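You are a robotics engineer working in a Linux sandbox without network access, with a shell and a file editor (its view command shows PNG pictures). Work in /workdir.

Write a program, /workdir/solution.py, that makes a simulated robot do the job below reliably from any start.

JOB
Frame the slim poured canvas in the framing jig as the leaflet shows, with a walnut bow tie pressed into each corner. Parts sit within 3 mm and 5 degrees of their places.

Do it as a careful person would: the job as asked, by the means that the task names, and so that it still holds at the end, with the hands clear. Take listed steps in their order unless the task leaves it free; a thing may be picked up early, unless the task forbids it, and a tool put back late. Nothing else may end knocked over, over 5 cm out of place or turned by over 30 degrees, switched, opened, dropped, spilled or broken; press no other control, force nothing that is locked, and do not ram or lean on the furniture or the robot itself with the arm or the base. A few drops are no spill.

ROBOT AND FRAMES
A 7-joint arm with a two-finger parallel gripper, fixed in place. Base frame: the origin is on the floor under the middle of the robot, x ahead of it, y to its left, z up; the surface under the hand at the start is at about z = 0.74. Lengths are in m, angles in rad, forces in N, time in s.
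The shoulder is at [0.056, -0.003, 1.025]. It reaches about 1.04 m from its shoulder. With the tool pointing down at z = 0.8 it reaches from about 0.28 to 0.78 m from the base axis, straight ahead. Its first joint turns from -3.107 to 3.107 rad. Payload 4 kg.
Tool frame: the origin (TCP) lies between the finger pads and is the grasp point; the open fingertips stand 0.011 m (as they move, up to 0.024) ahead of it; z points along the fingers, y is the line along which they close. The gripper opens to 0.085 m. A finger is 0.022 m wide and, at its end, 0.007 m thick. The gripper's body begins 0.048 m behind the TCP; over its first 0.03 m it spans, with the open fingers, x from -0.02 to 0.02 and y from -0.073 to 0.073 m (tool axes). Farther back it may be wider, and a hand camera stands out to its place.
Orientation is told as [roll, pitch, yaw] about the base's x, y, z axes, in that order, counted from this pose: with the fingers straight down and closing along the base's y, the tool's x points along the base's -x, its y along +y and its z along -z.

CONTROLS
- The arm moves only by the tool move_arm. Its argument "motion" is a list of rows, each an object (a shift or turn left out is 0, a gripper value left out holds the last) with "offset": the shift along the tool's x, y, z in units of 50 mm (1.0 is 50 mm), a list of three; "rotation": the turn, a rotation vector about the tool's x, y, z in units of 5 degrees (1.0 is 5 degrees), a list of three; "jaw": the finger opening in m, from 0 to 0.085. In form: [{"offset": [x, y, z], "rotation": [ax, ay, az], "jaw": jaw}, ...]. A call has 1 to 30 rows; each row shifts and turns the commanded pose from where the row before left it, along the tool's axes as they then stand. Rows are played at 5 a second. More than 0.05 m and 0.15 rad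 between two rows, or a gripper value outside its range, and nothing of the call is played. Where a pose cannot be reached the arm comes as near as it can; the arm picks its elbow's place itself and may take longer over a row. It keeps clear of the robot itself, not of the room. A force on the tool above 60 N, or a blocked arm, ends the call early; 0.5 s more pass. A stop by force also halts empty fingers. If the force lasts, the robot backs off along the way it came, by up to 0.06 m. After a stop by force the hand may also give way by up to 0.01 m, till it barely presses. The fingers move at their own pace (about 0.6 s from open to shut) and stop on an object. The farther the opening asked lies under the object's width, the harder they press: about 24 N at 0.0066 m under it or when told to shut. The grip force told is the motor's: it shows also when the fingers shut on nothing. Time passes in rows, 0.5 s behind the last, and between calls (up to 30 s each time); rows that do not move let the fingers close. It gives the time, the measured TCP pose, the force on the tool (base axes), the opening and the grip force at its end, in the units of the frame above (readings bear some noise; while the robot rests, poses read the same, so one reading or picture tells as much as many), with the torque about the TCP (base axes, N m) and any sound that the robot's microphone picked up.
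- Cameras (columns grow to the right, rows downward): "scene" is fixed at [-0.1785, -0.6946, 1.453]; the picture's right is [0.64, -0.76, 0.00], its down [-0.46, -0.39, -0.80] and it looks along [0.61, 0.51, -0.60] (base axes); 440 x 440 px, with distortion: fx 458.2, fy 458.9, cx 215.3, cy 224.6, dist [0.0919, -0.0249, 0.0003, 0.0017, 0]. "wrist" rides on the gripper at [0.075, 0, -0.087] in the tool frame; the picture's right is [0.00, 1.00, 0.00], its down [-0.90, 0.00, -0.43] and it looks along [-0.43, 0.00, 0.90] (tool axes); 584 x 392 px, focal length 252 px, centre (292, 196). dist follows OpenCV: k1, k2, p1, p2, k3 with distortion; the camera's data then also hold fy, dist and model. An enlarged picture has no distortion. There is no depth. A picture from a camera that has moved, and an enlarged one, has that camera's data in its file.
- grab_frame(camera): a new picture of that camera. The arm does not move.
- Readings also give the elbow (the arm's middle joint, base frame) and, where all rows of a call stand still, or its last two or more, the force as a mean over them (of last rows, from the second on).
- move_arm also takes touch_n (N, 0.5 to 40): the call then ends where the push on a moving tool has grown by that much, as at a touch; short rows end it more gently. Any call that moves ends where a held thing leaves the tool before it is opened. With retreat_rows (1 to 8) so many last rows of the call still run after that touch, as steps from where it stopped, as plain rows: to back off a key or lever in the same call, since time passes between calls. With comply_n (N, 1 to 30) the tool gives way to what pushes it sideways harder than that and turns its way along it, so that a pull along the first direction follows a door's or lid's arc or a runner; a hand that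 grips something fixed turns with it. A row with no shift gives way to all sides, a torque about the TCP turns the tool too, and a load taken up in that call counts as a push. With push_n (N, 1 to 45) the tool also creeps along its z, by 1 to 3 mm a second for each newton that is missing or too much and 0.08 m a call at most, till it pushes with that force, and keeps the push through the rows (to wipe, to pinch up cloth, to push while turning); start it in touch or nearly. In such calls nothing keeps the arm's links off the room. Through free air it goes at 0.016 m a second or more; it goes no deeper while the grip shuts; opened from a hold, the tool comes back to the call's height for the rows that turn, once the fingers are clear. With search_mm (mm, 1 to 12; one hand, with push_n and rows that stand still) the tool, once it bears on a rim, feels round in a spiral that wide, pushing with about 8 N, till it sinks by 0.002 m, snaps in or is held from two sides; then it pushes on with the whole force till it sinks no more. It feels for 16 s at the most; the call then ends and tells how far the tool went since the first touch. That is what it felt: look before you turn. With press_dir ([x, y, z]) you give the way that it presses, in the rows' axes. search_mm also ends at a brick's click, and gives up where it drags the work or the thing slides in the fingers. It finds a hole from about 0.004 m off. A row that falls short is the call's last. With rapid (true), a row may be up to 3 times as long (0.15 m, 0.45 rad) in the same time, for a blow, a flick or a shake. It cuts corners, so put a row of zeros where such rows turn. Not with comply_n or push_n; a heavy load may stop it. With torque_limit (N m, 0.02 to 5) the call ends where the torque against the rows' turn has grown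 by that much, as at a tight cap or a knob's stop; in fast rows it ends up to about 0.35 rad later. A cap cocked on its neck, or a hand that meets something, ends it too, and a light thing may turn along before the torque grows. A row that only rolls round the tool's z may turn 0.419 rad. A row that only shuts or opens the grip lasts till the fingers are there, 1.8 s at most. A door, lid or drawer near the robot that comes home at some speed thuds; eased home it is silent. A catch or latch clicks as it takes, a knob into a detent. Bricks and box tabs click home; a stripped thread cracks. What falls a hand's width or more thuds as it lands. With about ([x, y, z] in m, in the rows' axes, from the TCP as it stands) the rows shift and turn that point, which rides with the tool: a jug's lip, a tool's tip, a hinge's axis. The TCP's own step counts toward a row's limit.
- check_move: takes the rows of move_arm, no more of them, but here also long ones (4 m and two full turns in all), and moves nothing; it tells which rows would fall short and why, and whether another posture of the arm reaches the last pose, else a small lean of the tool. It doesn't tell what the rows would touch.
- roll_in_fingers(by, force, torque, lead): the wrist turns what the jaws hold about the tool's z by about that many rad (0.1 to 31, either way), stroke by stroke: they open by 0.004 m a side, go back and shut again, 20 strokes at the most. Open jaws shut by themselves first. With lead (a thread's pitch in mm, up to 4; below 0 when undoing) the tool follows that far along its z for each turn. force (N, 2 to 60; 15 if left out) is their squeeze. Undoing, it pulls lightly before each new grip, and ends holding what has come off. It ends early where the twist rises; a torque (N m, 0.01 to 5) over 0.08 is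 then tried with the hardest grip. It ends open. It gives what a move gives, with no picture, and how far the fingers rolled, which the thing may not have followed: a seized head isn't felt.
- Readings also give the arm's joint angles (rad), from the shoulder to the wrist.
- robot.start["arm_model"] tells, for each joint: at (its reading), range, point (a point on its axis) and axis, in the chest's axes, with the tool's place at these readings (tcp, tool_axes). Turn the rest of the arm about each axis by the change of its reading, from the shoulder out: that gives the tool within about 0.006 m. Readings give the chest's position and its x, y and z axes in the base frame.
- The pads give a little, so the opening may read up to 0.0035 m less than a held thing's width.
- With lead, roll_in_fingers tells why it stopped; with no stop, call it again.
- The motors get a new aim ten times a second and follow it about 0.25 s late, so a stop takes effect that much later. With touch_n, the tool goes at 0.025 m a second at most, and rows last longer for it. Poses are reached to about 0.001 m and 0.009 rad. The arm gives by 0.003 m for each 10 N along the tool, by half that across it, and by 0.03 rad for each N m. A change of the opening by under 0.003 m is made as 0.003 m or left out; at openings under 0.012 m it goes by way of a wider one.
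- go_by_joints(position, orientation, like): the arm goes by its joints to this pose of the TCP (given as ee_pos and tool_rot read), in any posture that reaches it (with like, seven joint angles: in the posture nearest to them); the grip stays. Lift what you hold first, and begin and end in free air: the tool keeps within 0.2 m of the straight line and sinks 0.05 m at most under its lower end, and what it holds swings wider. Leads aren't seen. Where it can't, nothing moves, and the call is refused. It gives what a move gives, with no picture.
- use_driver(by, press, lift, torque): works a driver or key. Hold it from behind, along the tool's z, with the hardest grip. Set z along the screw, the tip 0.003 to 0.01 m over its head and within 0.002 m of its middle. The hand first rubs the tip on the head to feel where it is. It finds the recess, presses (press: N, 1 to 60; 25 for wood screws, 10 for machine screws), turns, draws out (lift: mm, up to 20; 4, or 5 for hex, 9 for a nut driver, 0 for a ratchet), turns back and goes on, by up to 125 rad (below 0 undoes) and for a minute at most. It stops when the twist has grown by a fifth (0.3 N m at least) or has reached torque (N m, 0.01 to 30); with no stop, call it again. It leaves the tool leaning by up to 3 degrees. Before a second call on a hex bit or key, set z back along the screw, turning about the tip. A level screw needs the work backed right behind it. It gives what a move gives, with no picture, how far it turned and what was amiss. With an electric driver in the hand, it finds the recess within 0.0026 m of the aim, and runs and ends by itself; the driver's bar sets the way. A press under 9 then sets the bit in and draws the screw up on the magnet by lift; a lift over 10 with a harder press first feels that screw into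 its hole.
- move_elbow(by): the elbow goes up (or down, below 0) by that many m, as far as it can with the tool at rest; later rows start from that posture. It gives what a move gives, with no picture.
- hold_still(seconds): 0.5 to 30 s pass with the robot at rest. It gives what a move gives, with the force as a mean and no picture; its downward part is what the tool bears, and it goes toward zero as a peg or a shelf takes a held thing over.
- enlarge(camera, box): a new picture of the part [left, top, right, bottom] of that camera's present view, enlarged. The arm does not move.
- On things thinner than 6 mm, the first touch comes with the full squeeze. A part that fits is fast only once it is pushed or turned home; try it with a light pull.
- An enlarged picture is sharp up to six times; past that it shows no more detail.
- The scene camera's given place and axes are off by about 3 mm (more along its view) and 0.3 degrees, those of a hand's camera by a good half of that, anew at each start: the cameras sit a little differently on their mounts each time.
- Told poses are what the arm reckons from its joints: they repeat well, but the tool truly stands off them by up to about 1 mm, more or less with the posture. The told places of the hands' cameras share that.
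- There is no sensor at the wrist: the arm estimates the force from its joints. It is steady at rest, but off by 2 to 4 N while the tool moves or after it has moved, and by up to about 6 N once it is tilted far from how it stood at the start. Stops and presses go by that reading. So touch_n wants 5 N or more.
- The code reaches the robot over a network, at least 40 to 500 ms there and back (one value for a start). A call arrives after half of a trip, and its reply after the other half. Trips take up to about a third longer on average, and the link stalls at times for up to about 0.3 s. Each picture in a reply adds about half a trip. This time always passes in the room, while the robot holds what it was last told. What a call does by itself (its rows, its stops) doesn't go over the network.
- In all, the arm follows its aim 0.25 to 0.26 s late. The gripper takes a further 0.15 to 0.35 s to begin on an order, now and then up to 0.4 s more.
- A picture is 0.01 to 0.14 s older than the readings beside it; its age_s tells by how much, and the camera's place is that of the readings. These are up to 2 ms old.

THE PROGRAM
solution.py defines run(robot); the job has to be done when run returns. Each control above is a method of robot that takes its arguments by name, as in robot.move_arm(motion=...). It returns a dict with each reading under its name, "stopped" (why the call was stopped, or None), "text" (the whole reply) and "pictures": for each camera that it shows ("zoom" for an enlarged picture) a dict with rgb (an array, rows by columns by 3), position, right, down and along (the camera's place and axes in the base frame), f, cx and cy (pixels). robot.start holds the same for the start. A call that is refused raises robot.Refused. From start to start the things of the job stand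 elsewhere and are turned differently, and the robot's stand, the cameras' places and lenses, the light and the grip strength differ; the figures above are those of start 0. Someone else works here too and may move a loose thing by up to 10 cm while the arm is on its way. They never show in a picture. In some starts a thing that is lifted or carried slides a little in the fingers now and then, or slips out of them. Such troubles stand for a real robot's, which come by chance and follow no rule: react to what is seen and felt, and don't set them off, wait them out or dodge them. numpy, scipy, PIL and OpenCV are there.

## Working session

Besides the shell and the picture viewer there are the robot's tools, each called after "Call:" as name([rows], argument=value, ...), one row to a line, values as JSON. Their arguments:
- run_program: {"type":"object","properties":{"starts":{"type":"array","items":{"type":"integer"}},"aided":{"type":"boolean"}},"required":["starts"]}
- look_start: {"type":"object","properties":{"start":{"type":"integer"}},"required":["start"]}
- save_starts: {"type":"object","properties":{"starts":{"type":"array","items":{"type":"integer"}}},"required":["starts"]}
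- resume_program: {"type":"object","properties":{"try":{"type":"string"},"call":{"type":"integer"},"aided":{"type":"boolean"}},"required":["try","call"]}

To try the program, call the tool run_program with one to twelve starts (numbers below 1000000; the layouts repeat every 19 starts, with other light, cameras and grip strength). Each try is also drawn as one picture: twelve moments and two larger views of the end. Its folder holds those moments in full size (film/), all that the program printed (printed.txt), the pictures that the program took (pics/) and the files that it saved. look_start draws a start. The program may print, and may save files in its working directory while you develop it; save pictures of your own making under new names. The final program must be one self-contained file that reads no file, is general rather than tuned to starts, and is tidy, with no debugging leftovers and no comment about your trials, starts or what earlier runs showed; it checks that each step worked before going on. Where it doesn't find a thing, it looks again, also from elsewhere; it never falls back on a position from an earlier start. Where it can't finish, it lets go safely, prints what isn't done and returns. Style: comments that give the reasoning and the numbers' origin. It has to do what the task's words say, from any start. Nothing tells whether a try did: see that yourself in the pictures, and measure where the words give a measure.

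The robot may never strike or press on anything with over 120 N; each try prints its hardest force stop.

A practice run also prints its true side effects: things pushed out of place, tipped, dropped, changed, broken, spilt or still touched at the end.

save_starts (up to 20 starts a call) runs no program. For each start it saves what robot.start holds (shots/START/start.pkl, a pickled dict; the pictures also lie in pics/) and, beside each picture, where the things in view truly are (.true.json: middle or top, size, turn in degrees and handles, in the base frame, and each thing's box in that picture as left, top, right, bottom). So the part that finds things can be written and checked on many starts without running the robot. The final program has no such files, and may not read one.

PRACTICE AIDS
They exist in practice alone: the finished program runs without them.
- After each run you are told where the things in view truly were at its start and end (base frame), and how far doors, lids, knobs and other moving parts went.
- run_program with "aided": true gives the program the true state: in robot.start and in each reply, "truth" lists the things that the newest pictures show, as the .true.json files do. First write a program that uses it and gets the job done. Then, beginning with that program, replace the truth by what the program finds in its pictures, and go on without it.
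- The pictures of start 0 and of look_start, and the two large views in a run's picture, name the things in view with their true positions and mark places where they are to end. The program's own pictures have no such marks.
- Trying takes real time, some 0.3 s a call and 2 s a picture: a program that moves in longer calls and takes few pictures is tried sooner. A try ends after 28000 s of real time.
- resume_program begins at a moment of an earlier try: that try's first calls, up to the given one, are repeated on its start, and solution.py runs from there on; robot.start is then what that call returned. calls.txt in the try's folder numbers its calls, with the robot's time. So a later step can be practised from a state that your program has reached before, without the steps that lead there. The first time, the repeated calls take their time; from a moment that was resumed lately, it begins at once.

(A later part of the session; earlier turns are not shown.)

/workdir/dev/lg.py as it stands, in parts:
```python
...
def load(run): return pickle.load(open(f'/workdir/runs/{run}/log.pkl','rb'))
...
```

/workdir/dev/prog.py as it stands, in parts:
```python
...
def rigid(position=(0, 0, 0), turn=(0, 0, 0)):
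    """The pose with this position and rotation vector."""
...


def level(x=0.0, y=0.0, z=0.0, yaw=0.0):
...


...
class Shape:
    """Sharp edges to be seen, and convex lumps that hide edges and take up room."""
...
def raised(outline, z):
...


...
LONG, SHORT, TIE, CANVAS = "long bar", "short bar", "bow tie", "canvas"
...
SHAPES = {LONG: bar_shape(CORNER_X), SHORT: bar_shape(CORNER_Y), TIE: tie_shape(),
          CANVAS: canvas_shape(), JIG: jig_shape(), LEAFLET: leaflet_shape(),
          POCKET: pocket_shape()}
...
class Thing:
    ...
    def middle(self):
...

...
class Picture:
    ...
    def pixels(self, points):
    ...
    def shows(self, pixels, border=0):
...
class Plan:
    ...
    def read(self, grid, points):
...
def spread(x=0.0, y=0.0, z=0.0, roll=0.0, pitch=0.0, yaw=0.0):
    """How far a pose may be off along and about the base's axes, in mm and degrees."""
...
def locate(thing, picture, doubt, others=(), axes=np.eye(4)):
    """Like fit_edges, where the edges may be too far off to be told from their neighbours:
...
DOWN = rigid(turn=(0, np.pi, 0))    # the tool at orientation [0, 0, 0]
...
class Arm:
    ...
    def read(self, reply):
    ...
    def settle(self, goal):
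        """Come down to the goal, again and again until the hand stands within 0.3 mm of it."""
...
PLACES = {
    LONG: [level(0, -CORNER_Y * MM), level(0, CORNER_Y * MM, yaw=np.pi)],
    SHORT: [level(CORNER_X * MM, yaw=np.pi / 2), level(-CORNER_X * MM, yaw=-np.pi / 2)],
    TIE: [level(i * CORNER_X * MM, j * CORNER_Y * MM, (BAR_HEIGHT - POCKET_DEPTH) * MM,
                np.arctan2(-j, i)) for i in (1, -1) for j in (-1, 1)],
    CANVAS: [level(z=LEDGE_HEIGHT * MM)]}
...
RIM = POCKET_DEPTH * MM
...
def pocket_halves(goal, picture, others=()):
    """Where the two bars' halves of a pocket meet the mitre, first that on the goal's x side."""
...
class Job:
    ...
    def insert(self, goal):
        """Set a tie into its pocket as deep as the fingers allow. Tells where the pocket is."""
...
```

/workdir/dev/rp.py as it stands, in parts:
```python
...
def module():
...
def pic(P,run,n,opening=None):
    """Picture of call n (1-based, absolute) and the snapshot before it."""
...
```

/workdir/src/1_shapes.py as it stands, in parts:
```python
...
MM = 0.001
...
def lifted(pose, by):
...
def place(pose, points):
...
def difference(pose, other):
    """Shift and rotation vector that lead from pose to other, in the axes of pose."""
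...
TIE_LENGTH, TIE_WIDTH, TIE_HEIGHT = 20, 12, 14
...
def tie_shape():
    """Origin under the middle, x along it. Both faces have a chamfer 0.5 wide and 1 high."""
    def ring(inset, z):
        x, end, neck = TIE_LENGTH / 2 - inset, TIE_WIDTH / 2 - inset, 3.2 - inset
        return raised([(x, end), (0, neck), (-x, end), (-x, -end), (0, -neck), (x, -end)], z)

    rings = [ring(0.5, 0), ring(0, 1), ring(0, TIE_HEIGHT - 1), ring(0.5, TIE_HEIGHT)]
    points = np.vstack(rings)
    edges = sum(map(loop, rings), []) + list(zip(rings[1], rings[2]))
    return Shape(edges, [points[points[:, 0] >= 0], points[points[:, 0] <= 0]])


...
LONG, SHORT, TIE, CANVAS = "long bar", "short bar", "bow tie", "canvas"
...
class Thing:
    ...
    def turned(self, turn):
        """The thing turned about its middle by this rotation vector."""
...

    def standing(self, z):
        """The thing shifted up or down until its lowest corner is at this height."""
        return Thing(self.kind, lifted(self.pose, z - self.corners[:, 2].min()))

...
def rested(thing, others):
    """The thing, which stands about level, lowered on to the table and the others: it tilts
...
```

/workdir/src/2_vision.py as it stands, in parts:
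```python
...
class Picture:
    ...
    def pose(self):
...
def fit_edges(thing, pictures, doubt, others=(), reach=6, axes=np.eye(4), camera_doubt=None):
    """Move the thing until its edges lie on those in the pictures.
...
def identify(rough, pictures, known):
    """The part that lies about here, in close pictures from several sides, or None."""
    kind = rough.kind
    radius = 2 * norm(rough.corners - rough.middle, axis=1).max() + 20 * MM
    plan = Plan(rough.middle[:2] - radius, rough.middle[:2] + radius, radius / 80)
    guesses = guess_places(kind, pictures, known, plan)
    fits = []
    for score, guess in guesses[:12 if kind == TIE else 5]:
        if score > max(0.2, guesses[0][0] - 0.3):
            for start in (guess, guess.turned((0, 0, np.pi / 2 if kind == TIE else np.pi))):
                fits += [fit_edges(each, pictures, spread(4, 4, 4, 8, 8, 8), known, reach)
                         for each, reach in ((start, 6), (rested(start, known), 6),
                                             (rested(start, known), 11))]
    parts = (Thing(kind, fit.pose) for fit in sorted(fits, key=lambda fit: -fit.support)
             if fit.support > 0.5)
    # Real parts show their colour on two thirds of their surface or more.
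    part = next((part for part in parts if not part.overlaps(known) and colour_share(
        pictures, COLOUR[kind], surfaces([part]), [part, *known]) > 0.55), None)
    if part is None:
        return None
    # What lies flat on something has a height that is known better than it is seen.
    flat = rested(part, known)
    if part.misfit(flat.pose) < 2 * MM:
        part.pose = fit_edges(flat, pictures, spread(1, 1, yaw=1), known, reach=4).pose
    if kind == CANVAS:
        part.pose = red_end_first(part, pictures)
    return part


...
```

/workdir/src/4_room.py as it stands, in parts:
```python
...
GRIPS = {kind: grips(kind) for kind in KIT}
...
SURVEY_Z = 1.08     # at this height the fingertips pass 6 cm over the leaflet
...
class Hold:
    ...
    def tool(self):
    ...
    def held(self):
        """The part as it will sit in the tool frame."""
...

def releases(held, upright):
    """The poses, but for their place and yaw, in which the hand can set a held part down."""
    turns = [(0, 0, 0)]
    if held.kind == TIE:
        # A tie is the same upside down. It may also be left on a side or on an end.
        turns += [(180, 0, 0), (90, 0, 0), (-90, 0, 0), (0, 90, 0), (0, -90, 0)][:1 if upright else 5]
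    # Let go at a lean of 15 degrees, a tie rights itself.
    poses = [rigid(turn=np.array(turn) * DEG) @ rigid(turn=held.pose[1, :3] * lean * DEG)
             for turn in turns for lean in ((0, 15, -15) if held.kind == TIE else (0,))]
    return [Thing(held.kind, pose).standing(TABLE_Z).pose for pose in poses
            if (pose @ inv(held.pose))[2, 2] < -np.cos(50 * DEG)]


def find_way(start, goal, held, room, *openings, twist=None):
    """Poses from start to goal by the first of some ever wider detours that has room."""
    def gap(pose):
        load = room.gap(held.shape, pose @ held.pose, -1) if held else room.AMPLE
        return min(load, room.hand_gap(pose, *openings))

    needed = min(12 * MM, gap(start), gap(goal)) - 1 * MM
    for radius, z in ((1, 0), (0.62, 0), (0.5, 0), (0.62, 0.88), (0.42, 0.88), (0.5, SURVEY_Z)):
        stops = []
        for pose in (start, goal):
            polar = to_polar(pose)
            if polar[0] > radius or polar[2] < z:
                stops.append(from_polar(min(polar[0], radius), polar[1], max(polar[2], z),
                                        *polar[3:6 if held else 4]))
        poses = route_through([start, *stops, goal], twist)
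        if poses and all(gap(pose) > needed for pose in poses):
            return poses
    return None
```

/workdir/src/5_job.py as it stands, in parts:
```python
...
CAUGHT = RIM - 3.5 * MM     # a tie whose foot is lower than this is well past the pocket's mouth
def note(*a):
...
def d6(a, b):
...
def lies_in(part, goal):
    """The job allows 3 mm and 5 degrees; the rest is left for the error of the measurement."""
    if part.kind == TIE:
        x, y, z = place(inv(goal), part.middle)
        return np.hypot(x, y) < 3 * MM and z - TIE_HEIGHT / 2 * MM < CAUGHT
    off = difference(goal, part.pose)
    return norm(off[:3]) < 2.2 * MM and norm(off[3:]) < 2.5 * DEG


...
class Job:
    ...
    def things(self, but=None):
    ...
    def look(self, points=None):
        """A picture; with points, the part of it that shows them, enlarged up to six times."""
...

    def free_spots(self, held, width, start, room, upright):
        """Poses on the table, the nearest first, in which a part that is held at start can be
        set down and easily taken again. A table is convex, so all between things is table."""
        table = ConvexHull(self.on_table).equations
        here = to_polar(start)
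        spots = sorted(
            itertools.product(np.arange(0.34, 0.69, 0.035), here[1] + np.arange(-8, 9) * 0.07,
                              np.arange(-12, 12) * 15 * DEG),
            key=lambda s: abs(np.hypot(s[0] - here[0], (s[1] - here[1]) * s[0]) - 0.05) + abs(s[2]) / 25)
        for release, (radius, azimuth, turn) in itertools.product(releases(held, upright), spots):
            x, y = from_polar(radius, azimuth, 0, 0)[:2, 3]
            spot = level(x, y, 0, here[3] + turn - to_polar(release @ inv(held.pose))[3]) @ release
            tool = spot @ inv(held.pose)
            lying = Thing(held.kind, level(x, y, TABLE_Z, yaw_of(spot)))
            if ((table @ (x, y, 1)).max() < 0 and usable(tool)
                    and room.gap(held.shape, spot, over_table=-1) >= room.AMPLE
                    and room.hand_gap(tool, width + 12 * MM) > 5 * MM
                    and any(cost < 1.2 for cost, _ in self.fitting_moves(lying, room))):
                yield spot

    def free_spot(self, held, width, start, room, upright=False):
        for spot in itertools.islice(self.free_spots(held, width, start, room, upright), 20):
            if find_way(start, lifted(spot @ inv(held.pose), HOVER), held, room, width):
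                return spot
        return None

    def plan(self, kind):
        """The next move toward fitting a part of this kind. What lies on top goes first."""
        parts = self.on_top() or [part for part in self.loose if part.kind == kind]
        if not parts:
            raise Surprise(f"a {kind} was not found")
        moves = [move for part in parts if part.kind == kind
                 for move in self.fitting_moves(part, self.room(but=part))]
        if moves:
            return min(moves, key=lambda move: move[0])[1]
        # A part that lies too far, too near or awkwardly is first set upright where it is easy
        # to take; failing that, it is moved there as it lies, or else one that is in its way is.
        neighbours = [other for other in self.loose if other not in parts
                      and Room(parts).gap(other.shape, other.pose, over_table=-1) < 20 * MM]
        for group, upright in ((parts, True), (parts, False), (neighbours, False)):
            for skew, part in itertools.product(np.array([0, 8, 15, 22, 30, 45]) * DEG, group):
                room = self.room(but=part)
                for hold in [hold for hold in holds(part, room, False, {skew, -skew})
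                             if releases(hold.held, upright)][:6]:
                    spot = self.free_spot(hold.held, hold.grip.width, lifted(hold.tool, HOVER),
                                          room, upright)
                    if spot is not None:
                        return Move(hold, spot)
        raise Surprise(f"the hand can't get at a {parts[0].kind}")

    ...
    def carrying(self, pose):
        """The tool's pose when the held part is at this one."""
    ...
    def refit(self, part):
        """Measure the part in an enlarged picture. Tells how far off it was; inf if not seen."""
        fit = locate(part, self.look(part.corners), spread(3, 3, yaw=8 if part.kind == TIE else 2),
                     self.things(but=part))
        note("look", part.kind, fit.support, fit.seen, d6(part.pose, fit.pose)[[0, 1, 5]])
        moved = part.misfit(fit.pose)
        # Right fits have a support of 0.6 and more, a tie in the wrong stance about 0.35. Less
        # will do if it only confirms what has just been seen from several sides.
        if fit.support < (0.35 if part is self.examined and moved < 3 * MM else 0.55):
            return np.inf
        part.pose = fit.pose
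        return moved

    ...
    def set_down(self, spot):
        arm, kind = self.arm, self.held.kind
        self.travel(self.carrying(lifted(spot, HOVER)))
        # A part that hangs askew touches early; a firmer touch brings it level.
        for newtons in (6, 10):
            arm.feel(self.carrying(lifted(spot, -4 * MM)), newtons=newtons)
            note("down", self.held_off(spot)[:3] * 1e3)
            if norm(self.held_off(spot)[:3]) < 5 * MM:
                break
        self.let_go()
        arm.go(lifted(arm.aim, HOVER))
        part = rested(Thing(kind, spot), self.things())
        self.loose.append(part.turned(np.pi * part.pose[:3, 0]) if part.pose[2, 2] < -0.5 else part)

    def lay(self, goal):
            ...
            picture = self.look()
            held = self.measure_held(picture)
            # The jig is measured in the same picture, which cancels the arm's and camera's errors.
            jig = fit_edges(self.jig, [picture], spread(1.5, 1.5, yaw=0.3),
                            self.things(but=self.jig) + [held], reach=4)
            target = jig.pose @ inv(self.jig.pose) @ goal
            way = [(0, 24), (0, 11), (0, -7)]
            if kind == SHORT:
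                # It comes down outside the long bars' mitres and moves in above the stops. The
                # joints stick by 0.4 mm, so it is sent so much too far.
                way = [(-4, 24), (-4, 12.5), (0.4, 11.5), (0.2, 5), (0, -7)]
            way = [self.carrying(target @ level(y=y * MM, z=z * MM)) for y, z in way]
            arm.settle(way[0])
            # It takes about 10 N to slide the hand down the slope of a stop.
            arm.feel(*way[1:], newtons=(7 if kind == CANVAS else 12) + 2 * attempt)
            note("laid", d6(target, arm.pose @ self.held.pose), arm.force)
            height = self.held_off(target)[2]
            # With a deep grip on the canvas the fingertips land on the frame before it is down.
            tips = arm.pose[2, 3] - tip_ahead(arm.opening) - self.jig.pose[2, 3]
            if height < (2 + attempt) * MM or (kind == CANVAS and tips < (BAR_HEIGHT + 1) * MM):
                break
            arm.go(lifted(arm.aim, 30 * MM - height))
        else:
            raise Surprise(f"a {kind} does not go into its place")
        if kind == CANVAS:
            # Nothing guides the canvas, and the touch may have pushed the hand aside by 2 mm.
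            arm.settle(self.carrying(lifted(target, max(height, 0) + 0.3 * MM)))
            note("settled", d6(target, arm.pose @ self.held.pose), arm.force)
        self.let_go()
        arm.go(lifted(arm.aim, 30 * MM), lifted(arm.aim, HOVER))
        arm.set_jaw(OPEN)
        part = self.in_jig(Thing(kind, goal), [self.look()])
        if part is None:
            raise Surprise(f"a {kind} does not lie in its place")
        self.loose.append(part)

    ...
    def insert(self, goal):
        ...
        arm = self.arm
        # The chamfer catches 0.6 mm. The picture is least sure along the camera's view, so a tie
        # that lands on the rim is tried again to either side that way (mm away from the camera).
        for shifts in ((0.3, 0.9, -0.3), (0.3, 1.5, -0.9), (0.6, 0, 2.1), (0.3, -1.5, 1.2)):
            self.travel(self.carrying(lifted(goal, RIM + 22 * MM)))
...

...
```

```bash
cd /workdir && awk '$1>200' runs/023_start3/notes.txt | grep -v "halves\|in jig" | cut -c1-170
```

```text
203 look bow tie 0.75 466 [0.07 0.00 0.02]
204 grip 20.10 [-0.65 -0.15 -0.06 -0.11 0.23 -0.10]
207 held 0.60 268 [-0.45 -0.14 -0.00 0.65 -0.02 -0.13]
209   peck 0.30 [-0.22 0.31] -6.99 [2.00 1.50 -0.80]
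213   press 25 -0.32 [-6.00 4.40 19.10]
216 MOVE bow tie 1 [600.59 -407.53 747.00] -> [499.15 -79.76] skew 0.00 lean 0.00 cost 0.00
224 look bow tie 0.84 339 [-1.67 -1.61 -0.31]
227 look bow tie 0.76 463 [-0.29 -0.39 0.01]
228 grip 20.10 [-0.88 -0.19 0.44 0.23 0.29 -0.18]
231 held 0.62 264 [-0.50 -0.23 -0.00 0.51 0.20 -0.20]
234   peck 0.30 [0.46 -0.41] -1.99 [2.20 0.70 -1.40]
238   peck 0.90 [0.31 0.44] -6.79 [1.10 -0.70 -0.60]
242   press 25 -0.22 [0.20 -0.60 0.70]
245 MOVE bow tie 0 [564.83 -356.24 747.00] -> [591.15 -80.19] skew 0.00 lean 0.00 cost 0.66
251 look bow tie 0.85 346 [-1.24 -1.74 0.40]
254 look bow tie 0.79 453 [-0.26 -0.33 -0.03]
255 grip 20.10 [-0.75 0.08 0.14 0.40 0.23 0.06]
258 held 0.61 254 [-0.47 -0.41 -0.00 0.37 0.09 -0.40]
263   peck 0.30 [0.02 0.20] -6.99 [2.20 0.10 -0.80]
267   press 25 -0.52 [-5.40 2.20 19.60]
270 SURPRISE the hand can't get at a bow tie
291 survey 14850 c[0.679 0.086] b[ 0.619 -0.67 ]
297 MOVE bow tie None [619.47 -670.42 747.00] -> [490.19 -493.93] skew 8.00 lean 46.00 cost 3.31
299 look bow tie 1.00 327 [-1.08 0.06 -0.33]
302 look bow tie 0.97 443 [-0.56 0.31 0.01]
305 grip 12.00 [0.06 0.11 -0.72 -0.15 0.18 0.09]
307 SURPRISE a part has slipped from the fingers
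329 survey 20461 c[0.679 0.088] b[ 0.36  -0.684]
335 MOVE bow tie None [359.75 -684.07 747.00] -> [363.82 -580.28] skew 0.00 lean 15.00 cost 0.75
337 look bow tie 0.65 321 [-2.05 -2.18 -1.10]
340 look bow tie 0.64 466 [-0.23 -0.36 -0.07]
341 grip 20.10 [-0.57 0.24 -0.09 -0.10 0.01 -0.05]
344 down [-1.49 -0.98 -0.05]
346 MOVE bow tie 3 [363.82 -580.28 747.00] -> [498.22 -277.76] skew 0.00 lean 0.00 cost 0.00
350 look bow tie 0.63 348 [-1.45 -0.78 -0.31]
353 look bow tie 0.57 456 [-0.30 -0.56 0.10]
354 grip 20.10 [-0.50 0.54 0.64 -0.00 -0.11 -0.13]
357 held 0.46 255 [-0.46 0.03 -0.00 0.63 0.02 0.01]
362   peck 0.30 [0.12 0.05] -0.10 [0.40 -0.30 0.10]
367   peck 0.90 [-0.66 1.10] -0.20 [2.10 0.50 -0.80]
373   peck -0.30 [-0.37 -0.17] -0.20 [0.90 0.30 -0.90]
376 held 0.38 256 [-0.00 0.46 -0.01 1.95 -0.02 -0.06]
376 SURPRISE a bow tie has shifted in the fingers
379 down [0.48 0.45 -0.20]
401 survey 16120 c[0.679 0.085] b[ 0.417 -0.265]
407 MOVE bow tie 3 [417.07 -265.09 747.00] -> [498.22 -277.76] skew 0.00 lean 0.00 cost 0.00
411 look bow tie 0.68 349 [-0.00 -0.11 0.30]
414 look bow tie 0.49 465 [0.02 -0.23 0.21]
421 examine bow tie [417.15 -265.02 747.00] [416.81 -264.93 747.00] [0.00 -0.00 1.00] 134.62
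421 MOVE bow tie 3 [416.81 -264.93 747.00] -> [498.22 -277.76] skew 0.00 lean 0.00 cost 0.00
425 look bow tie 0.69 351 [-0.05 0.06 -0.21]
428 look bow tie 0.58 463 [-0.35 -0.36 -0.01]
429 grip 20.10 [-0.85 -0.42 -0.26 0.11 -0.34 -0.09]
432 held 0.36 262 [-0.47 0.12 0.00 2.45 0.01 -0.01]
432 SURPRISE a bow tie has shifted in the fingers
435 down [0.31 0.38 -0.10]
457 survey 14927 c[0.679 0.086] b[ 0.418 -0.265]
463 MOVE bow tie 3 [418.15 -264.95 747.00] -> [498.22 -277.76] skew 0.00 lean 0.00 cost 0.00
467 look bow tie 0.66 343 [0.10 0.34 0.15]
470 look bow tie 0.53 451 [0.02 -0.11 -0.00]
477 examine bow tie [417.84 -265.11 747.00] [417.46 -265.06 747.00] [0.00 -0.00 1.00] 134.31
477 MOVE bow tie 3 [417.46 -265.06 747.00] -> [498.22 -277.76] skew 0.00 lean 0.00 cost 0.00
481 look bow tie 0.66 343 [-0.25 -0.29 -0.06]
484 look bow tie 0.52 456 [-0.23 0.01 0.03]
485 grip 20.10 [-1.05 0.79 0.44 -0.23 -0.11 0.00]
488 held 0.46 259 [-0.50 -0.04 -0.01 2.04 0.10 0.18]
493   peck 0.30 [-0.08 0.96] 0.15 [1.40 -0.10 -0.80]
497   peck 0.90 [-0.43 1.03] 0.15 [1.10 -0.20 -1.00]
501   peck -0.30 [-0.56 -0.46] -6.14 [-0.20 0.90 -0.50]
505   press 25 -0.42 [-4.40 3.70 21.50]
508 MOVE canvas 0 [679.05 85.58 750.00] -> [544.68 -178.98] skew 0.00 lean 0.00 cost 0.00
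510 look canvas 0.83 252 [-0.48 0.42 -0.03]
513 look canvas 0.73 223 [-0.26 0.14 -0.00]
514 grip 54.00 [-1.21 -0.50 0.98 -0.11 -0.11 -0.34]
517 held 0.96 142 [-0.62 0.37 -1.31 -0.03 0.44 -0.32]
521 laid [0.16 0.70 -1.21 0.09 0.15 -0.20] [1.30 0.20 -1.60]
522 settled [-0.03 -0.28 -0.22 -0.03 -0.02 -0.09] [1.10 0.50 0.00]
```

```bash
cd /workdir && python dev/lg.py T 023_start3 298 309 | cut -c1-260; python dev/lg.py p 023_start3 3 251 254 258 350 353 357 302 428 432
```

```text
298 move_arm {} 16 [ 311.   -179.22  226.78] 459.8 [0.6214, -0.6457, 0.8176] [-0.9, -1.7, -2.1] 0.0852 
299 enlarge {'camera': 'wrist', 'box': [242, 207, 340, 273]}   None None None None 
300 move_arm {} 2 [-6.45  0.07  7.72] 461.9 [0.6216, -0.6472, 0.8079] [0.7, -1.4, -3.9] 0.0267 
301 move_arm {'touch_n': 6} 2 [-28.77   0.    27.79] 464.2 [0.622, -0.6464, 0.7681] [1.1, -0.9, -0.8] 0.0267 
302 enlarge {'camera': 'wrist', 'box': [244, 191, 342, 257]}   None None None None 
303 move_arm {} 1 [-0.  0.  0.] 466.1 [0.6216, -0.6467, 0.7678] [0.8, -1.2, 0.0] 0.012 
304 move_arm {} 1 [-0.  0.  0.] 467.4 [0.6216, -0.6466, 0.7678] [0.8, -1.2, 0.0] 0.0183 
305 move_arm {} 1 [-0.  0.  0.] 468.7 [0.6216, -0.6466, 0.7679] [0.8, -1.2, 0.0] 0.012 
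306 move_arm {} 3 [ 35.97  -0.   -34.73] 470.0 [0.6214, -0.6467, 0.8179] [0.0, -2.0, -1.4] 0.012 
307 move_arm {} 24 [-116.68  143.63 -121.17] 471.7 [0.5232, -0.5328, 0.9299] [0.4, -0.8, -2.2] 0.0 stopped in row 6: the held thing left the tool; the commanded pose is now the measured one
308 move_arm {} 1 [ 0. -0.  0.] 473.1 [0.523, -0.5326, 0.9301] [1.5, -0.2, -1.8] 0.012 
309 move_arm {} 3 [ 0. -0.  0.] 474.3 [0.523, -0.5326, 0.9302] [1.6, -0.1, -1.8] 0.012 
```

View /workdir/m1.png

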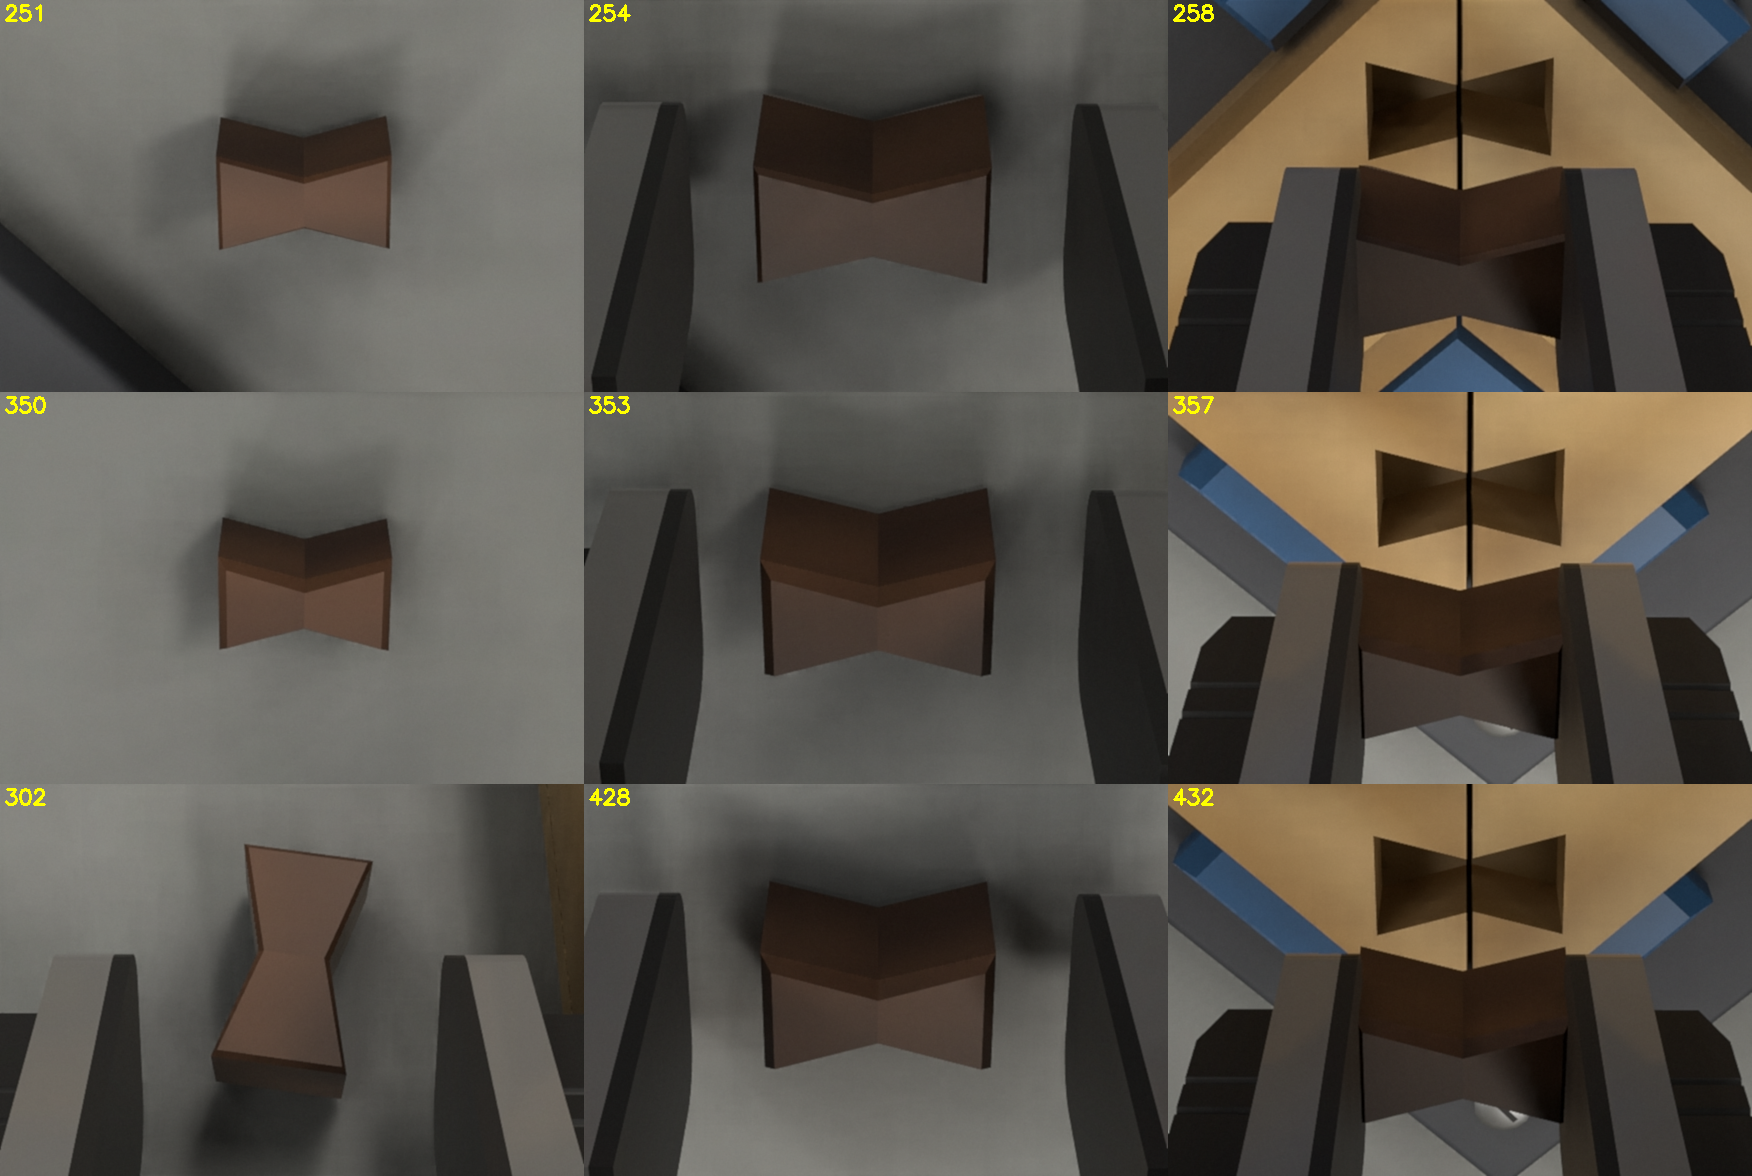

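```bash
cd /workdir && cat > dev/t_cham.py <<'EOF'
import sys,time; sys.path.insert(0,'dev')
import rp,lg,g,numpy as np,pickle,cv2
P=rp.module(); globals().update({k:v for k,v in vars(P).items() if not k.startswith('_')})
run='023_start3'; L=lg.load(run)['log']; S=pickle.load(open(f'runs/{run}/snaps.pkl','rb'))
def shape(wt,ht,wb,hb,neck=3.2,half=10,end=6,H=14):
    def ring(i,z):
        x,e,n=half-i,end-i,neck-i
        return raised([(x,e),(0,n),(-x,e),(-x,-e),(0,-n),(x,-e)],z)
    R=[ring(wb,0),ring(0,hb),ring(0,H-ht),ring(wt,H)]; pts=np.vstack(R)
    return Shape(sum(map(loop,R),[])+list(zip(R[1],R[2])),[pts[pts[:,0]>=0],pts[pts[:,0]<=0]])
ns=[n for n in range(411,429) if L[n-1][0]=='enlarge' and n not in (423,)]
print(ns)
pics=[rp.pic(P,run,n)[0] for n in ns]
tie=Thing(*S[463]['loose'][-1]); tie=Thing(*S[421]['loose'][-1])
pics=[p for p in pics if p.shows(p.pixels(tie.middle[None]))[0]]; print(len(pics))
for wt in (.7,.8,.9,1,1.1,1.2,1.4):
    row=[]
    for ht in (1.5,2,2.25,2.5,2.75,3,3.5):
        SHAPES[TIE]=shape(wt,ht,.5,1)
        row.append(np.mean([locate(tie,p,spread(1,1,yaw=1)).support for p in pics]))
    print(wt,np.round(row,2))
EOF
python dev/t_cham.py
```

```text
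[411, 414, 417, 419, 421, 425, 428]
7
0.7 [0.74 0.73 0.66 0.64 0.62 0.62 0.58]
0.8 [0.82 0.76 0.69 0.67 0.67 0.66 0.63]
0.9 [0.91 0.85 0.83 0.78 0.78 0.77 0.74]
1 [0.97 0.88 0.84 0.81 0.81 0.8  0.77]
1.1 [0.89 0.79 0.76 0.74 0.73 0.7  0.68]
1.2 [0.82 0.74 0.64 0.63 0.62 0.6  0.6 ]
1.4 [0.68 0.58 0.53 0.51 0.52 0.52 0.51]
```

```bash
cd /workdir && python - <<'EOF'
s=open('dev/t_cham.py').read()
s=s[:s.index('for wt in')]+'''
for wt in (.95,1,1.05):
    row=[]
    for ht in (1,1.2,1.4,1.5,1.6,1.8):
        SHAPES[TIE]=shape(wt,ht,.5,1)
        row.append(np.mean([locate(tie,p,spread(1,1,yaw=1)).support for p in pics]))
    print(wt,np.round(row,2))
print('normal ties: top chamfer')
T=[(251,245),(254,245),(224,216),(227,216),(299,297),(302,297)]
def near(n,k):
    p=rp.pic(P,run,n)[0]; c=[Thing(*x) for x in S[k]['loose'] if x[0]==TIE]
    return p,min(c,key=lambda t:norm(p.pixels(t.middle)-p.size/2))
T=[near(*t) for t in T]
for wt in (.4,.45,.5,.55,.6):
    row=[]
    for ht in (.4,.5,.6,.8,1,1.2):
        SHAPES[TIE]=shape(wt,ht,1,1.5)
        row.append(np.mean([locate(t,p,spread(3,3,yaw=3)).support for p,t in T]))
    print(wt,np.round(row,2))
'''
open('dev/t_cham2.py','w').write(s)
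EOF
python dev/t_cham2.py
```

```text
[411, 414, 417, 419, 421, 425, 428]
7
0.95 [0.82 0.87 0.92 0.96 0.97 0.95]
1 [0.84 0.91 0.92 0.97 0.97 0.96]
1.05 [0.83 0.9  0.95 0.96 0.97 0.93]
normal ties: top chamfer
0.4 [0.81 0.91 0.94 0.93 0.86 0.86]
0.45 [0.86 0.95 0.95 0.97 0.91 0.88]
0.5 [0.91 0.95 0.95 0.97 0.91 0.88]
0.55 [0.93 0.93 0.96 0.91 0.84 0.8 ]
0.6 [0.83 0.85 0.85 0.8  0.8  0.69]
```

```bash
cd /workdir && python - <<'EOF'
def sub(p,*pairs):
    s=open(p).read()
    for a,b in pairs:
        assert s.count(a)==1,(p,a,s.count(a))
        s=s.replace(a,b)
    open(p,'w').write(s)
sub('src/1_shapes.py',
('''"""Origin under the middle, x along it. Both faces have a chamfer 0.5 wide and 1 high."""''',
 '''"""Origin under the middle, x along it. The foot's chamfer, which leads it into the pocket,
    is twice the size of the top's."""'''),
('rings = [ring(0.5, 0), ring(0, 1), ring(0, TIE_HEIGHT - 1), ring(0.5, TIE_HEIGHT)]','rings = [ring(1, 0), ring(0, 1.6), ring(0, TIE_HEIGHT - 0.8), ring(0.5, TIE_HEIGHT)]'),
('''    def standing(self, z):''','''    def ways_up(self):
        """The thing itself and, of a tie, the same turned over: only its chamfers tell which."""
        return [self, self.turned(np.pi * self.pose[:3, 0])][:1 + (self.kind == TIE)]

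    def standing(self, z):'''))
sub('src/2_vision.py',
('''    parts = (Thing(kind, fit.pose) for fit in sorted(fits, key=lambda fit: -fit.support)
             if fit.support > 0.5)
''','''    fits.sort(key=lambda fit: -fit.support)
    fits += [fit_edges(other, pictures, spread(2, 2, 2, 4, 4, 4), known)
             for fit in fits[:6] for other in Thing(kind, fit.pose).ways_up()[1:]]
    parts = (Thing(kind, fit.pose) for fit in sorted(fits, key=lambda fit: -fit.support)
             if fit.support > 0.5)
'''))
s=open('src/4_room.py').read()
a=s.index('def releases('); b=s.index('    # Let go at a lean of 15')
s=s[:a]+'''# The turns that leave a part upright, on a side or an end, and upside down.
UPRIGHT = [(0, 0, 0)]
TIPPED = UPRIGHT + [(90, 0, 0), (-90, 0, 0), (0, 90, 0), (0, -90, 0)]
ANYHOW = TIPPED + [(180, 0, 0)]


def releases(held, turns):
    """The poses, but for their place and yaw, in which the hand can set a held part down."""
    turns = turns if held.kind == TIE else UPRIGHT
'''+s[b:]
s=s.replace('''    for radius, z in ((1, 0), (0.62, 0), (0.5, 0), (0.62, 0.88), (0.42, 0.88), (0.5, SURVEY_Z)):''',
'''    for radius, z in ((1, 0), (0.62, 0), (0.5, 0), (1, 0.88), (0.62, 0.88), (0.42, 0.88),
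                      (0.5, SURVEY_Z)):''')
open('src/4_room.py','w').write(s)
sub('src/5_job.py',
('''        x, y, z = place(inv(goal), part.middle)
        return np.hypot(x, y) < 3 * MM and z - TIE_HEIGHT / 2 * MM < CAUGHT
''','''        x, y, z = difference(goal, part.pose)[:3]
        return np.hypot(x, y) < 3 * MM and z < CAUGHT
'''),
('def free_spots(self, held, width, start, room, upright):','def free_spots(self, held, width, start, room, turns):'),
('itertools.product(releases(held, upright), spots)','itertools.product(releases(held, turns), spots)'),
('def free_spot(self, held, width, start, room, upright=False):','def free_spot(self, held, width, start, room, turns=ANYHOW):'),
('self.free_spots(held, width, start, room, upright), 20','self.free_spots(held, width, start, room, turns), 20'),
('''        # A part that lies too far, too near or awkwardly is first set upright where it is easy
        # to take; failing that, it is moved there as it lies, or else one that is in its way is.
''','''        # A part that lies too far, too near or awkwardly is first set down where it is easy to
        # take, and as nearly upright as can be. Failing that, one that is in its way is moved.
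'''),
('''        for group, upright in ((parts, True), (parts, False), (neighbours, False)):''','''        for group, turns in ((parts, UPRIGHT), (parts, TIPPED), (parts, ANYHOW), (neighbours, ANYHOW)):'''),
('if releases(hold.held, upright)][:6]','if releases(hold.held, turns)][:6]'),
('''                                          room, upright)''','''                                          room, turns)'''),
('''        fit = locate(part, self.look(part.corners), spread(3, 3, yaw=8 if part.kind == TIE else 2),
                     self.things(but=part))
''','''        picture, doubt = self.look(part.corners), spread(3, 3, yaw=8 if part.kind == TIE else 2)
        fits = [locate(each, picture, doubt, self.things(but=part)) for each in part.ways_up()]
        # A tie fits better by about 0.3 the right way up.
        fit = fits[-1] if fits[-1].support > fits[0].support + 0.1 else fits[0]
'''),
('note("look", part.kind, fit.support,','note("look", part.kind, *[f.support for f in fits],'),
('''        part = rested(Thing(kind, spot), self.things())
        self.loose.append(part.turned(np.pi * part.pose[:3, 0]) if part.pose[2, 2] < -0.5 else part)
''','''        self.loose.append(rested(Thing(kind, spot), self.things()))
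'''),
('''                # It comes down outside the long bars' mitres and moves in above the stops. The
                # joints stick by 0.4 mm, so it is sent so much too far.
                way = [(-4, 24), (-4, 12.5), (0.4, 11.5), (0.2, 5), (0, -7)]
''','''                # It comes down outside the long bars' mitres and moves in above the stops.
                way = [(-4, 24), (-4, 12.5), (0, 11.5), (0, -7)]
'''),
('''        if kind == CANVAS:
            # Nothing guides the canvas, and the touch may have pushed the hand aside by 2 mm.
            arm.settle(self.carrying(lifted(target, max(height, 0) + 0.3 * MM)))
            note("settled", d6(target, arm.pose @ self.held.pose), arm.force)
''','''        # The touch may have pushed the hand aside by 2 mm.
        arm.settle(self.carrying(lifted(target, max(height, 0) + 0.3 * MM)))
        note("settled", d6(target, arm.pose @ self.held.pose), arm.force)
'''),
('''        # The chamfer catches 0.6 mm. The picture is least sure along the camera's view, so a tie''','''        # The chamfer catches 1 mm. The picture is least sure along the camera's view, so a tie'''),
('((0.3, 0.9, -0.3), (0.3, 1.5, -0.9), (0.6, 0, 2.1), (0.3, -1.5, 1.2))','((0, 0.8, -0.8), (0, 1.5, -1.5), (0.4, -0.4, 2.2), (0, -2.2, 1.2))'),
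)
EOF
python dev/build.py; python dev/t_id4.py 018_start5 023_start3 020_start4 2>&1 | grep -v none
cat > dev/t_held.py <<'EOF'
import sys,time,re; sys.path.insert(0,'dev')
import rp,lg,g,numpy as np,pickle,cv2
P=rp.module(); globals().update({k:v for k,v in vars(P).items() if not k.startswith('_')})
grip=[x for x in GRIPS[TIE] if x.fine][0]
for run in sys.argv[1:]:
  N=open(f'runs/{run}/notes.txt').read().split('\n')
  for i,l in enumerate(N):
    if ' held ' in l and 'halves' in N[i+1] or (' held ' in l and 'bow tie has' in N[i+1]):
        n=int(l.split()[0]); p,s=rp.pic(P,run,n)
        t=Thing(TIE,p.tool@inv(grip.tool)); F=[locate(e,p,spread(3,.7,.05,.3,4,.7),axes=p.tool) for e in t.ways_up()]
        F2=locate(t,p,spread(3,.7,2,.3,4,.7),axes=p.tool)
        print(run,n,l.split('held')[1][:45],'|',[round(f.support,2) for f in F],(difference(p.tool,F[0].pose)[:3]-inv(grip.tool)[:3,3]).round(5)*1e3,(difference(p.tool,F2.pose)[:3]-inv(grip.tool)[:3,3]).round(5)*1e3,round(F2.support,2))
EOF
python dev/t_held.py 023_start3 023_start14 023_start15 023_start16
```

```text
274 bow tie [ 606.3 -289.4  746. ] support 0.94 511 colour [0.94 0.96 0.95] 0.85 rest 0.0 3.5s
400 canvas [698.3 153.2 750. ] support 0.90 434 colour [0.96 0.96 0.95] 0.96 rest 0.0 3.0s
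116 long bar [ 585.2 -183.3  761. ] support 0.90 606 colour [0.96 0.92 0.97] 0.94 rest 0.0 2.8s
421 bow tie [ 416.7 -264.7  747. ] support 0.86 524 colour [0.94 0.9  0.95] 0.74 rest 0.0 2.7s
477 bow tie [ 417.4 -265.   747. ] support 0.82 525 colour [0.94 0.91 0.95] 0.72 rest 0.0 2.6s
584 bow tie [515.8 168.1 750. ] support 0.74 530 colour [0.93 0.92 0.93] 0.66 rest 3.1 8.7s
023_start3 207  0.60 268 [-0.45 -0.14 -0.00 0.65 -0.02 -0.13 | [np.float64(0.75), np.float64(0.55)] [ 0.76  0.44 -0.  ] [ 0.8   0.44 -0.07] 0.75
023_start3 231  0.62 264 [-0.50 -0.23 -0.00 0.51 0.20 -0.20] | [np.float64(0.79), np.float64(0.57)] [ 0.66  0.49 -0.01] [ 0.82  0.49 -0.25] 0.79
023_start3 258  0.61 254 [-0.47 -0.41 -0.00 0.37 0.09 -0.40] | [np.float64(0.81), np.float64(0.61)] [0.92 0.47 0.  ] [0.8  0.47 0.18] 0.82
023_start3 357  0.46 255 [-0.46 0.03 -0.00 0.63 0.02 0.01] | [np.float64(0.41), np.float64(0.79)] [ 0.32  0.48 -0.01] [-0.74  0.49  2.56] 0.59
023_start3 376  0.38 256 [-0.00 0.46 -0.01 1.95 -0.02 -0.06] | [np.float64(0.41), np.float64(0.74)] [ 0.23  0.47 -0.01] [-0.86  0.49  2.55] 0.58
023_start3 432  0.36 262 [-0.47 0.12 0.00 2.45 0.01 -0.01] | [np.float64(0.43), np.float64(0.72)] [ 1.63  0.47 -0.  ] [0.05 0.48 3.44] 0.53
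023_start3 488  0.46 259 [-0.50 -0.04 -0.01 2.04 0.10 0.18] | [np.float64(0.47), np.float64(0.79)] [ 1.39  0.49 -0.01] [ 2.46  0.48 -1.85] 0.56
023_start14 155  0.65 264 [0.06 -0.08 -0.00 0.25 0.12 0.07] | [np.float64(0.88), np.float64(0.63)] [0.99 0.06 0.02] [-0.11  0.06  1.76] 0.95
023_start14 179  0.63 265 [-0.05 -1.24 -0.00 -0.35 -0.10 0.13 | [np.float64(0.67), np.float64(0.55)] [0.58 0.06 0.01] [-0.74  0.05  2.1 ] 0.95
023_start14 204  0.66 260 [-0.06 -0.54 -0.00 -0.25 -0.18 0.08 | [np.float64(0.88), np.float64(0.56)] [-0.82  0.06  0.01] [-1.45  0.06  0.84] 0.91
023_start14 219  0.72 252 [0.04 0.16 0.00 0.26 -0.15 -0.06] | [np.float64(0.91), np.float64(0.63)] [-1.    0.04  0.01] [-1.37  0.05  0.5 ] 0.91
023_start14 239  0.65 241 [-0.07 0.19 -0.00 0.11 -0.12 0.50] | [np.float64(0.88), np.float64(0.67)] [-1.02  0.07 -0.  ] [-0.73  0.06 -0.37] 0.9
023_start15 147  0.68 254 [0.24 0.47 -0.00 0.46 -0.11 0.02] | [np.float64(0.87), np.float64(0.6)] [ 1.2  -0.24  0.  ] [ 1.19 -0.21  0.02] 0.87
023_start15 214  0.66 261 [-0.22 -0.35 -0.00 -0.07 0.08 -0.13 | [np.float64(0.89), np.float64(0.62)] [ 1.04 -0.23  0.  ] [ 0.9  -0.23  0.2 ] 0.89
023_start15 237  0.65 250 [0.18 0.15 -0.00 0.37 0.02 -0.07] | [np.float64(0.92), np.float64(0.71)] [-0.01 -0.19 -0.  ] [ 0.17 -0.2  -0.28] 0.92
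023_start15 260  0.61 258 [0.20 0.28 -0.00 0.02 -0.07 0.14] | [np.float64(0.78), np.float64(0.52)] [-0.45 -0.19  0.01] [-1.06 -0.19  0.83] 0.79
023_start16 134  0.65 248 [-0.33 0.99 -0.01 0.47 0.11 0.07] | [np.float64(0.92), np.float64(0.72)] [ 0.21  0.32 -0.01] [ 0.67  0.32 -0.8 ] 0.93
023_start16 159  0.66 253 [-0.32 0.49 -0.01 0.66 -0.11 0.09] | [np.float64(0.93), np.float64(0.59)] [-0.9   0.31 -0.02] [-0.19  0.31 -1.13] 0.95
023_start16 176  0.68 257 [0.02 0.16 -0.01 -0.11 -0.03 -0.10] | [np.float64(0.95), np.float64(0.75)] [-1.02  0.31 -0.02] [-0.06  0.32 -1.51] 0.96
023_start16 201  0.64 253 [0.30 -0.36 -0.00 -0.82 0.11 0.00] | [np.float64(0.77), np.float64(0.61)] [-0.12  0.29 -0.02] [ 0.38  0.29 -0.83] 0.77
023_start16 233  0.62 253 [-0.30 0.10 -0.00 0.17 -0.17 0.05] | [np.float64(0.78), np.float64(0.56)] [-1.34  0.3  -0.01] [-1.18  0.3  -0.24] 0.77
```

```bash
cd /workdir && cat > dev/t_peck.py <<'EOF'
import sys,time,re,glob; sys.path.insert(0,'dev')
import rp,lg,g,numpy as np,pickle,cv2
P=rp.module(); globals().update({k:v for k,v in vars(P).items() if not k.startswith('_')})
grip=[x for x in GRIPS[TIE] if x.fine][0]
rows=[]
for run in [d.split('/')[-1] for a in sys.argv[1:] for d in glob.glob(f'runs/{a}_*')]:
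  N=open(f'runs/{run}/notes.txt').read().split('\n'); L=lg.load(run)['log']
  def pose(n):
      r=L[n-1][2]; return rigid(r['ee_pos'],Rotation.from_euler('xyz',r['tool_rot']).as_rotvec())@DOWN
  for i,l in enumerate(N):
    if ' grip ' in l: gz=float(l.split('[')[1].split()[2])
    if ' held ' in l and 'halves' in N[i+1]:
        n=int(l.split()[0]); p,s=rp.pic(P,run,n)
        t=Thing(TIE,p.tool@level(z=-gz*MM)@inv(grip.tool)); jig=Thing(*s['jig'])
        goal=min((jig.pose@q for q in PLACES[TIE]),key=lambda q:norm(q[:2,3]-t.pose[:2,3]))
        out=[]
        for dz in (.05,.5,2):
            F=max([locate(e,p,spread(3,.7,dz,.3,4,.7),axes=p.tool) for e in t.ways_up()],key=lambda f:f.support); H=Thing(TIE,F.pose)
            if F.pose[2,2]<0: out=None; break
            h=pocket_halves(goal,p,[H]); out.append((inv(p.tool)@F.pose,h.mean(0),F.support))
        if not out: continue
        for m in N[i+2:]:
            if 'peck' not in m: break
            k=int(m.split()[0]); hgt=float(m.split('] ')[1].split()[0]); A=pose(k)
            e=[np.r_[-A[:2,0]@((A@hp)[:2,3]-c[:2]),A[:2,1]@((A@hp)[:2,3]-c[:2])]*1e3 for hp,c,_ in out]
            zs=[((A@hp)[2,3]-goal[2,3]-RIM)*1e3 for hp,_,_ in out]
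            rows.append((hgt,*[x[0] for x in e],e[0][1],*zs,run,k))
for name,f in (('in',lambda r:r[0]<-3.5),('out',lambda r:r[0]>=-3.5)):
    print(name)
    for r in sorted(filter(f,rows),key=lambda r:r[1]): print('%5.1f | x %5.2f %5.2f %5.2f | y %5.2f | z %5.1f %5.1f %5.1f %s %d'%r)
EOF
python dev/t_peck.py 022 023
```

```text
Traceback (most recent call last):
  File "/workdir/dev/t_peck.py", line 20, in <module>
    h=pocket_halves(goal,p,[H]); out.append((inv(p.tool)@F.pose,h.mean(0),F.support))
  File "sol", line 1189, in pocket_halves
  File "sol", line 1758, in note
NameError: name '_REC' is not defined. Did you mean: '_Rec'?
```

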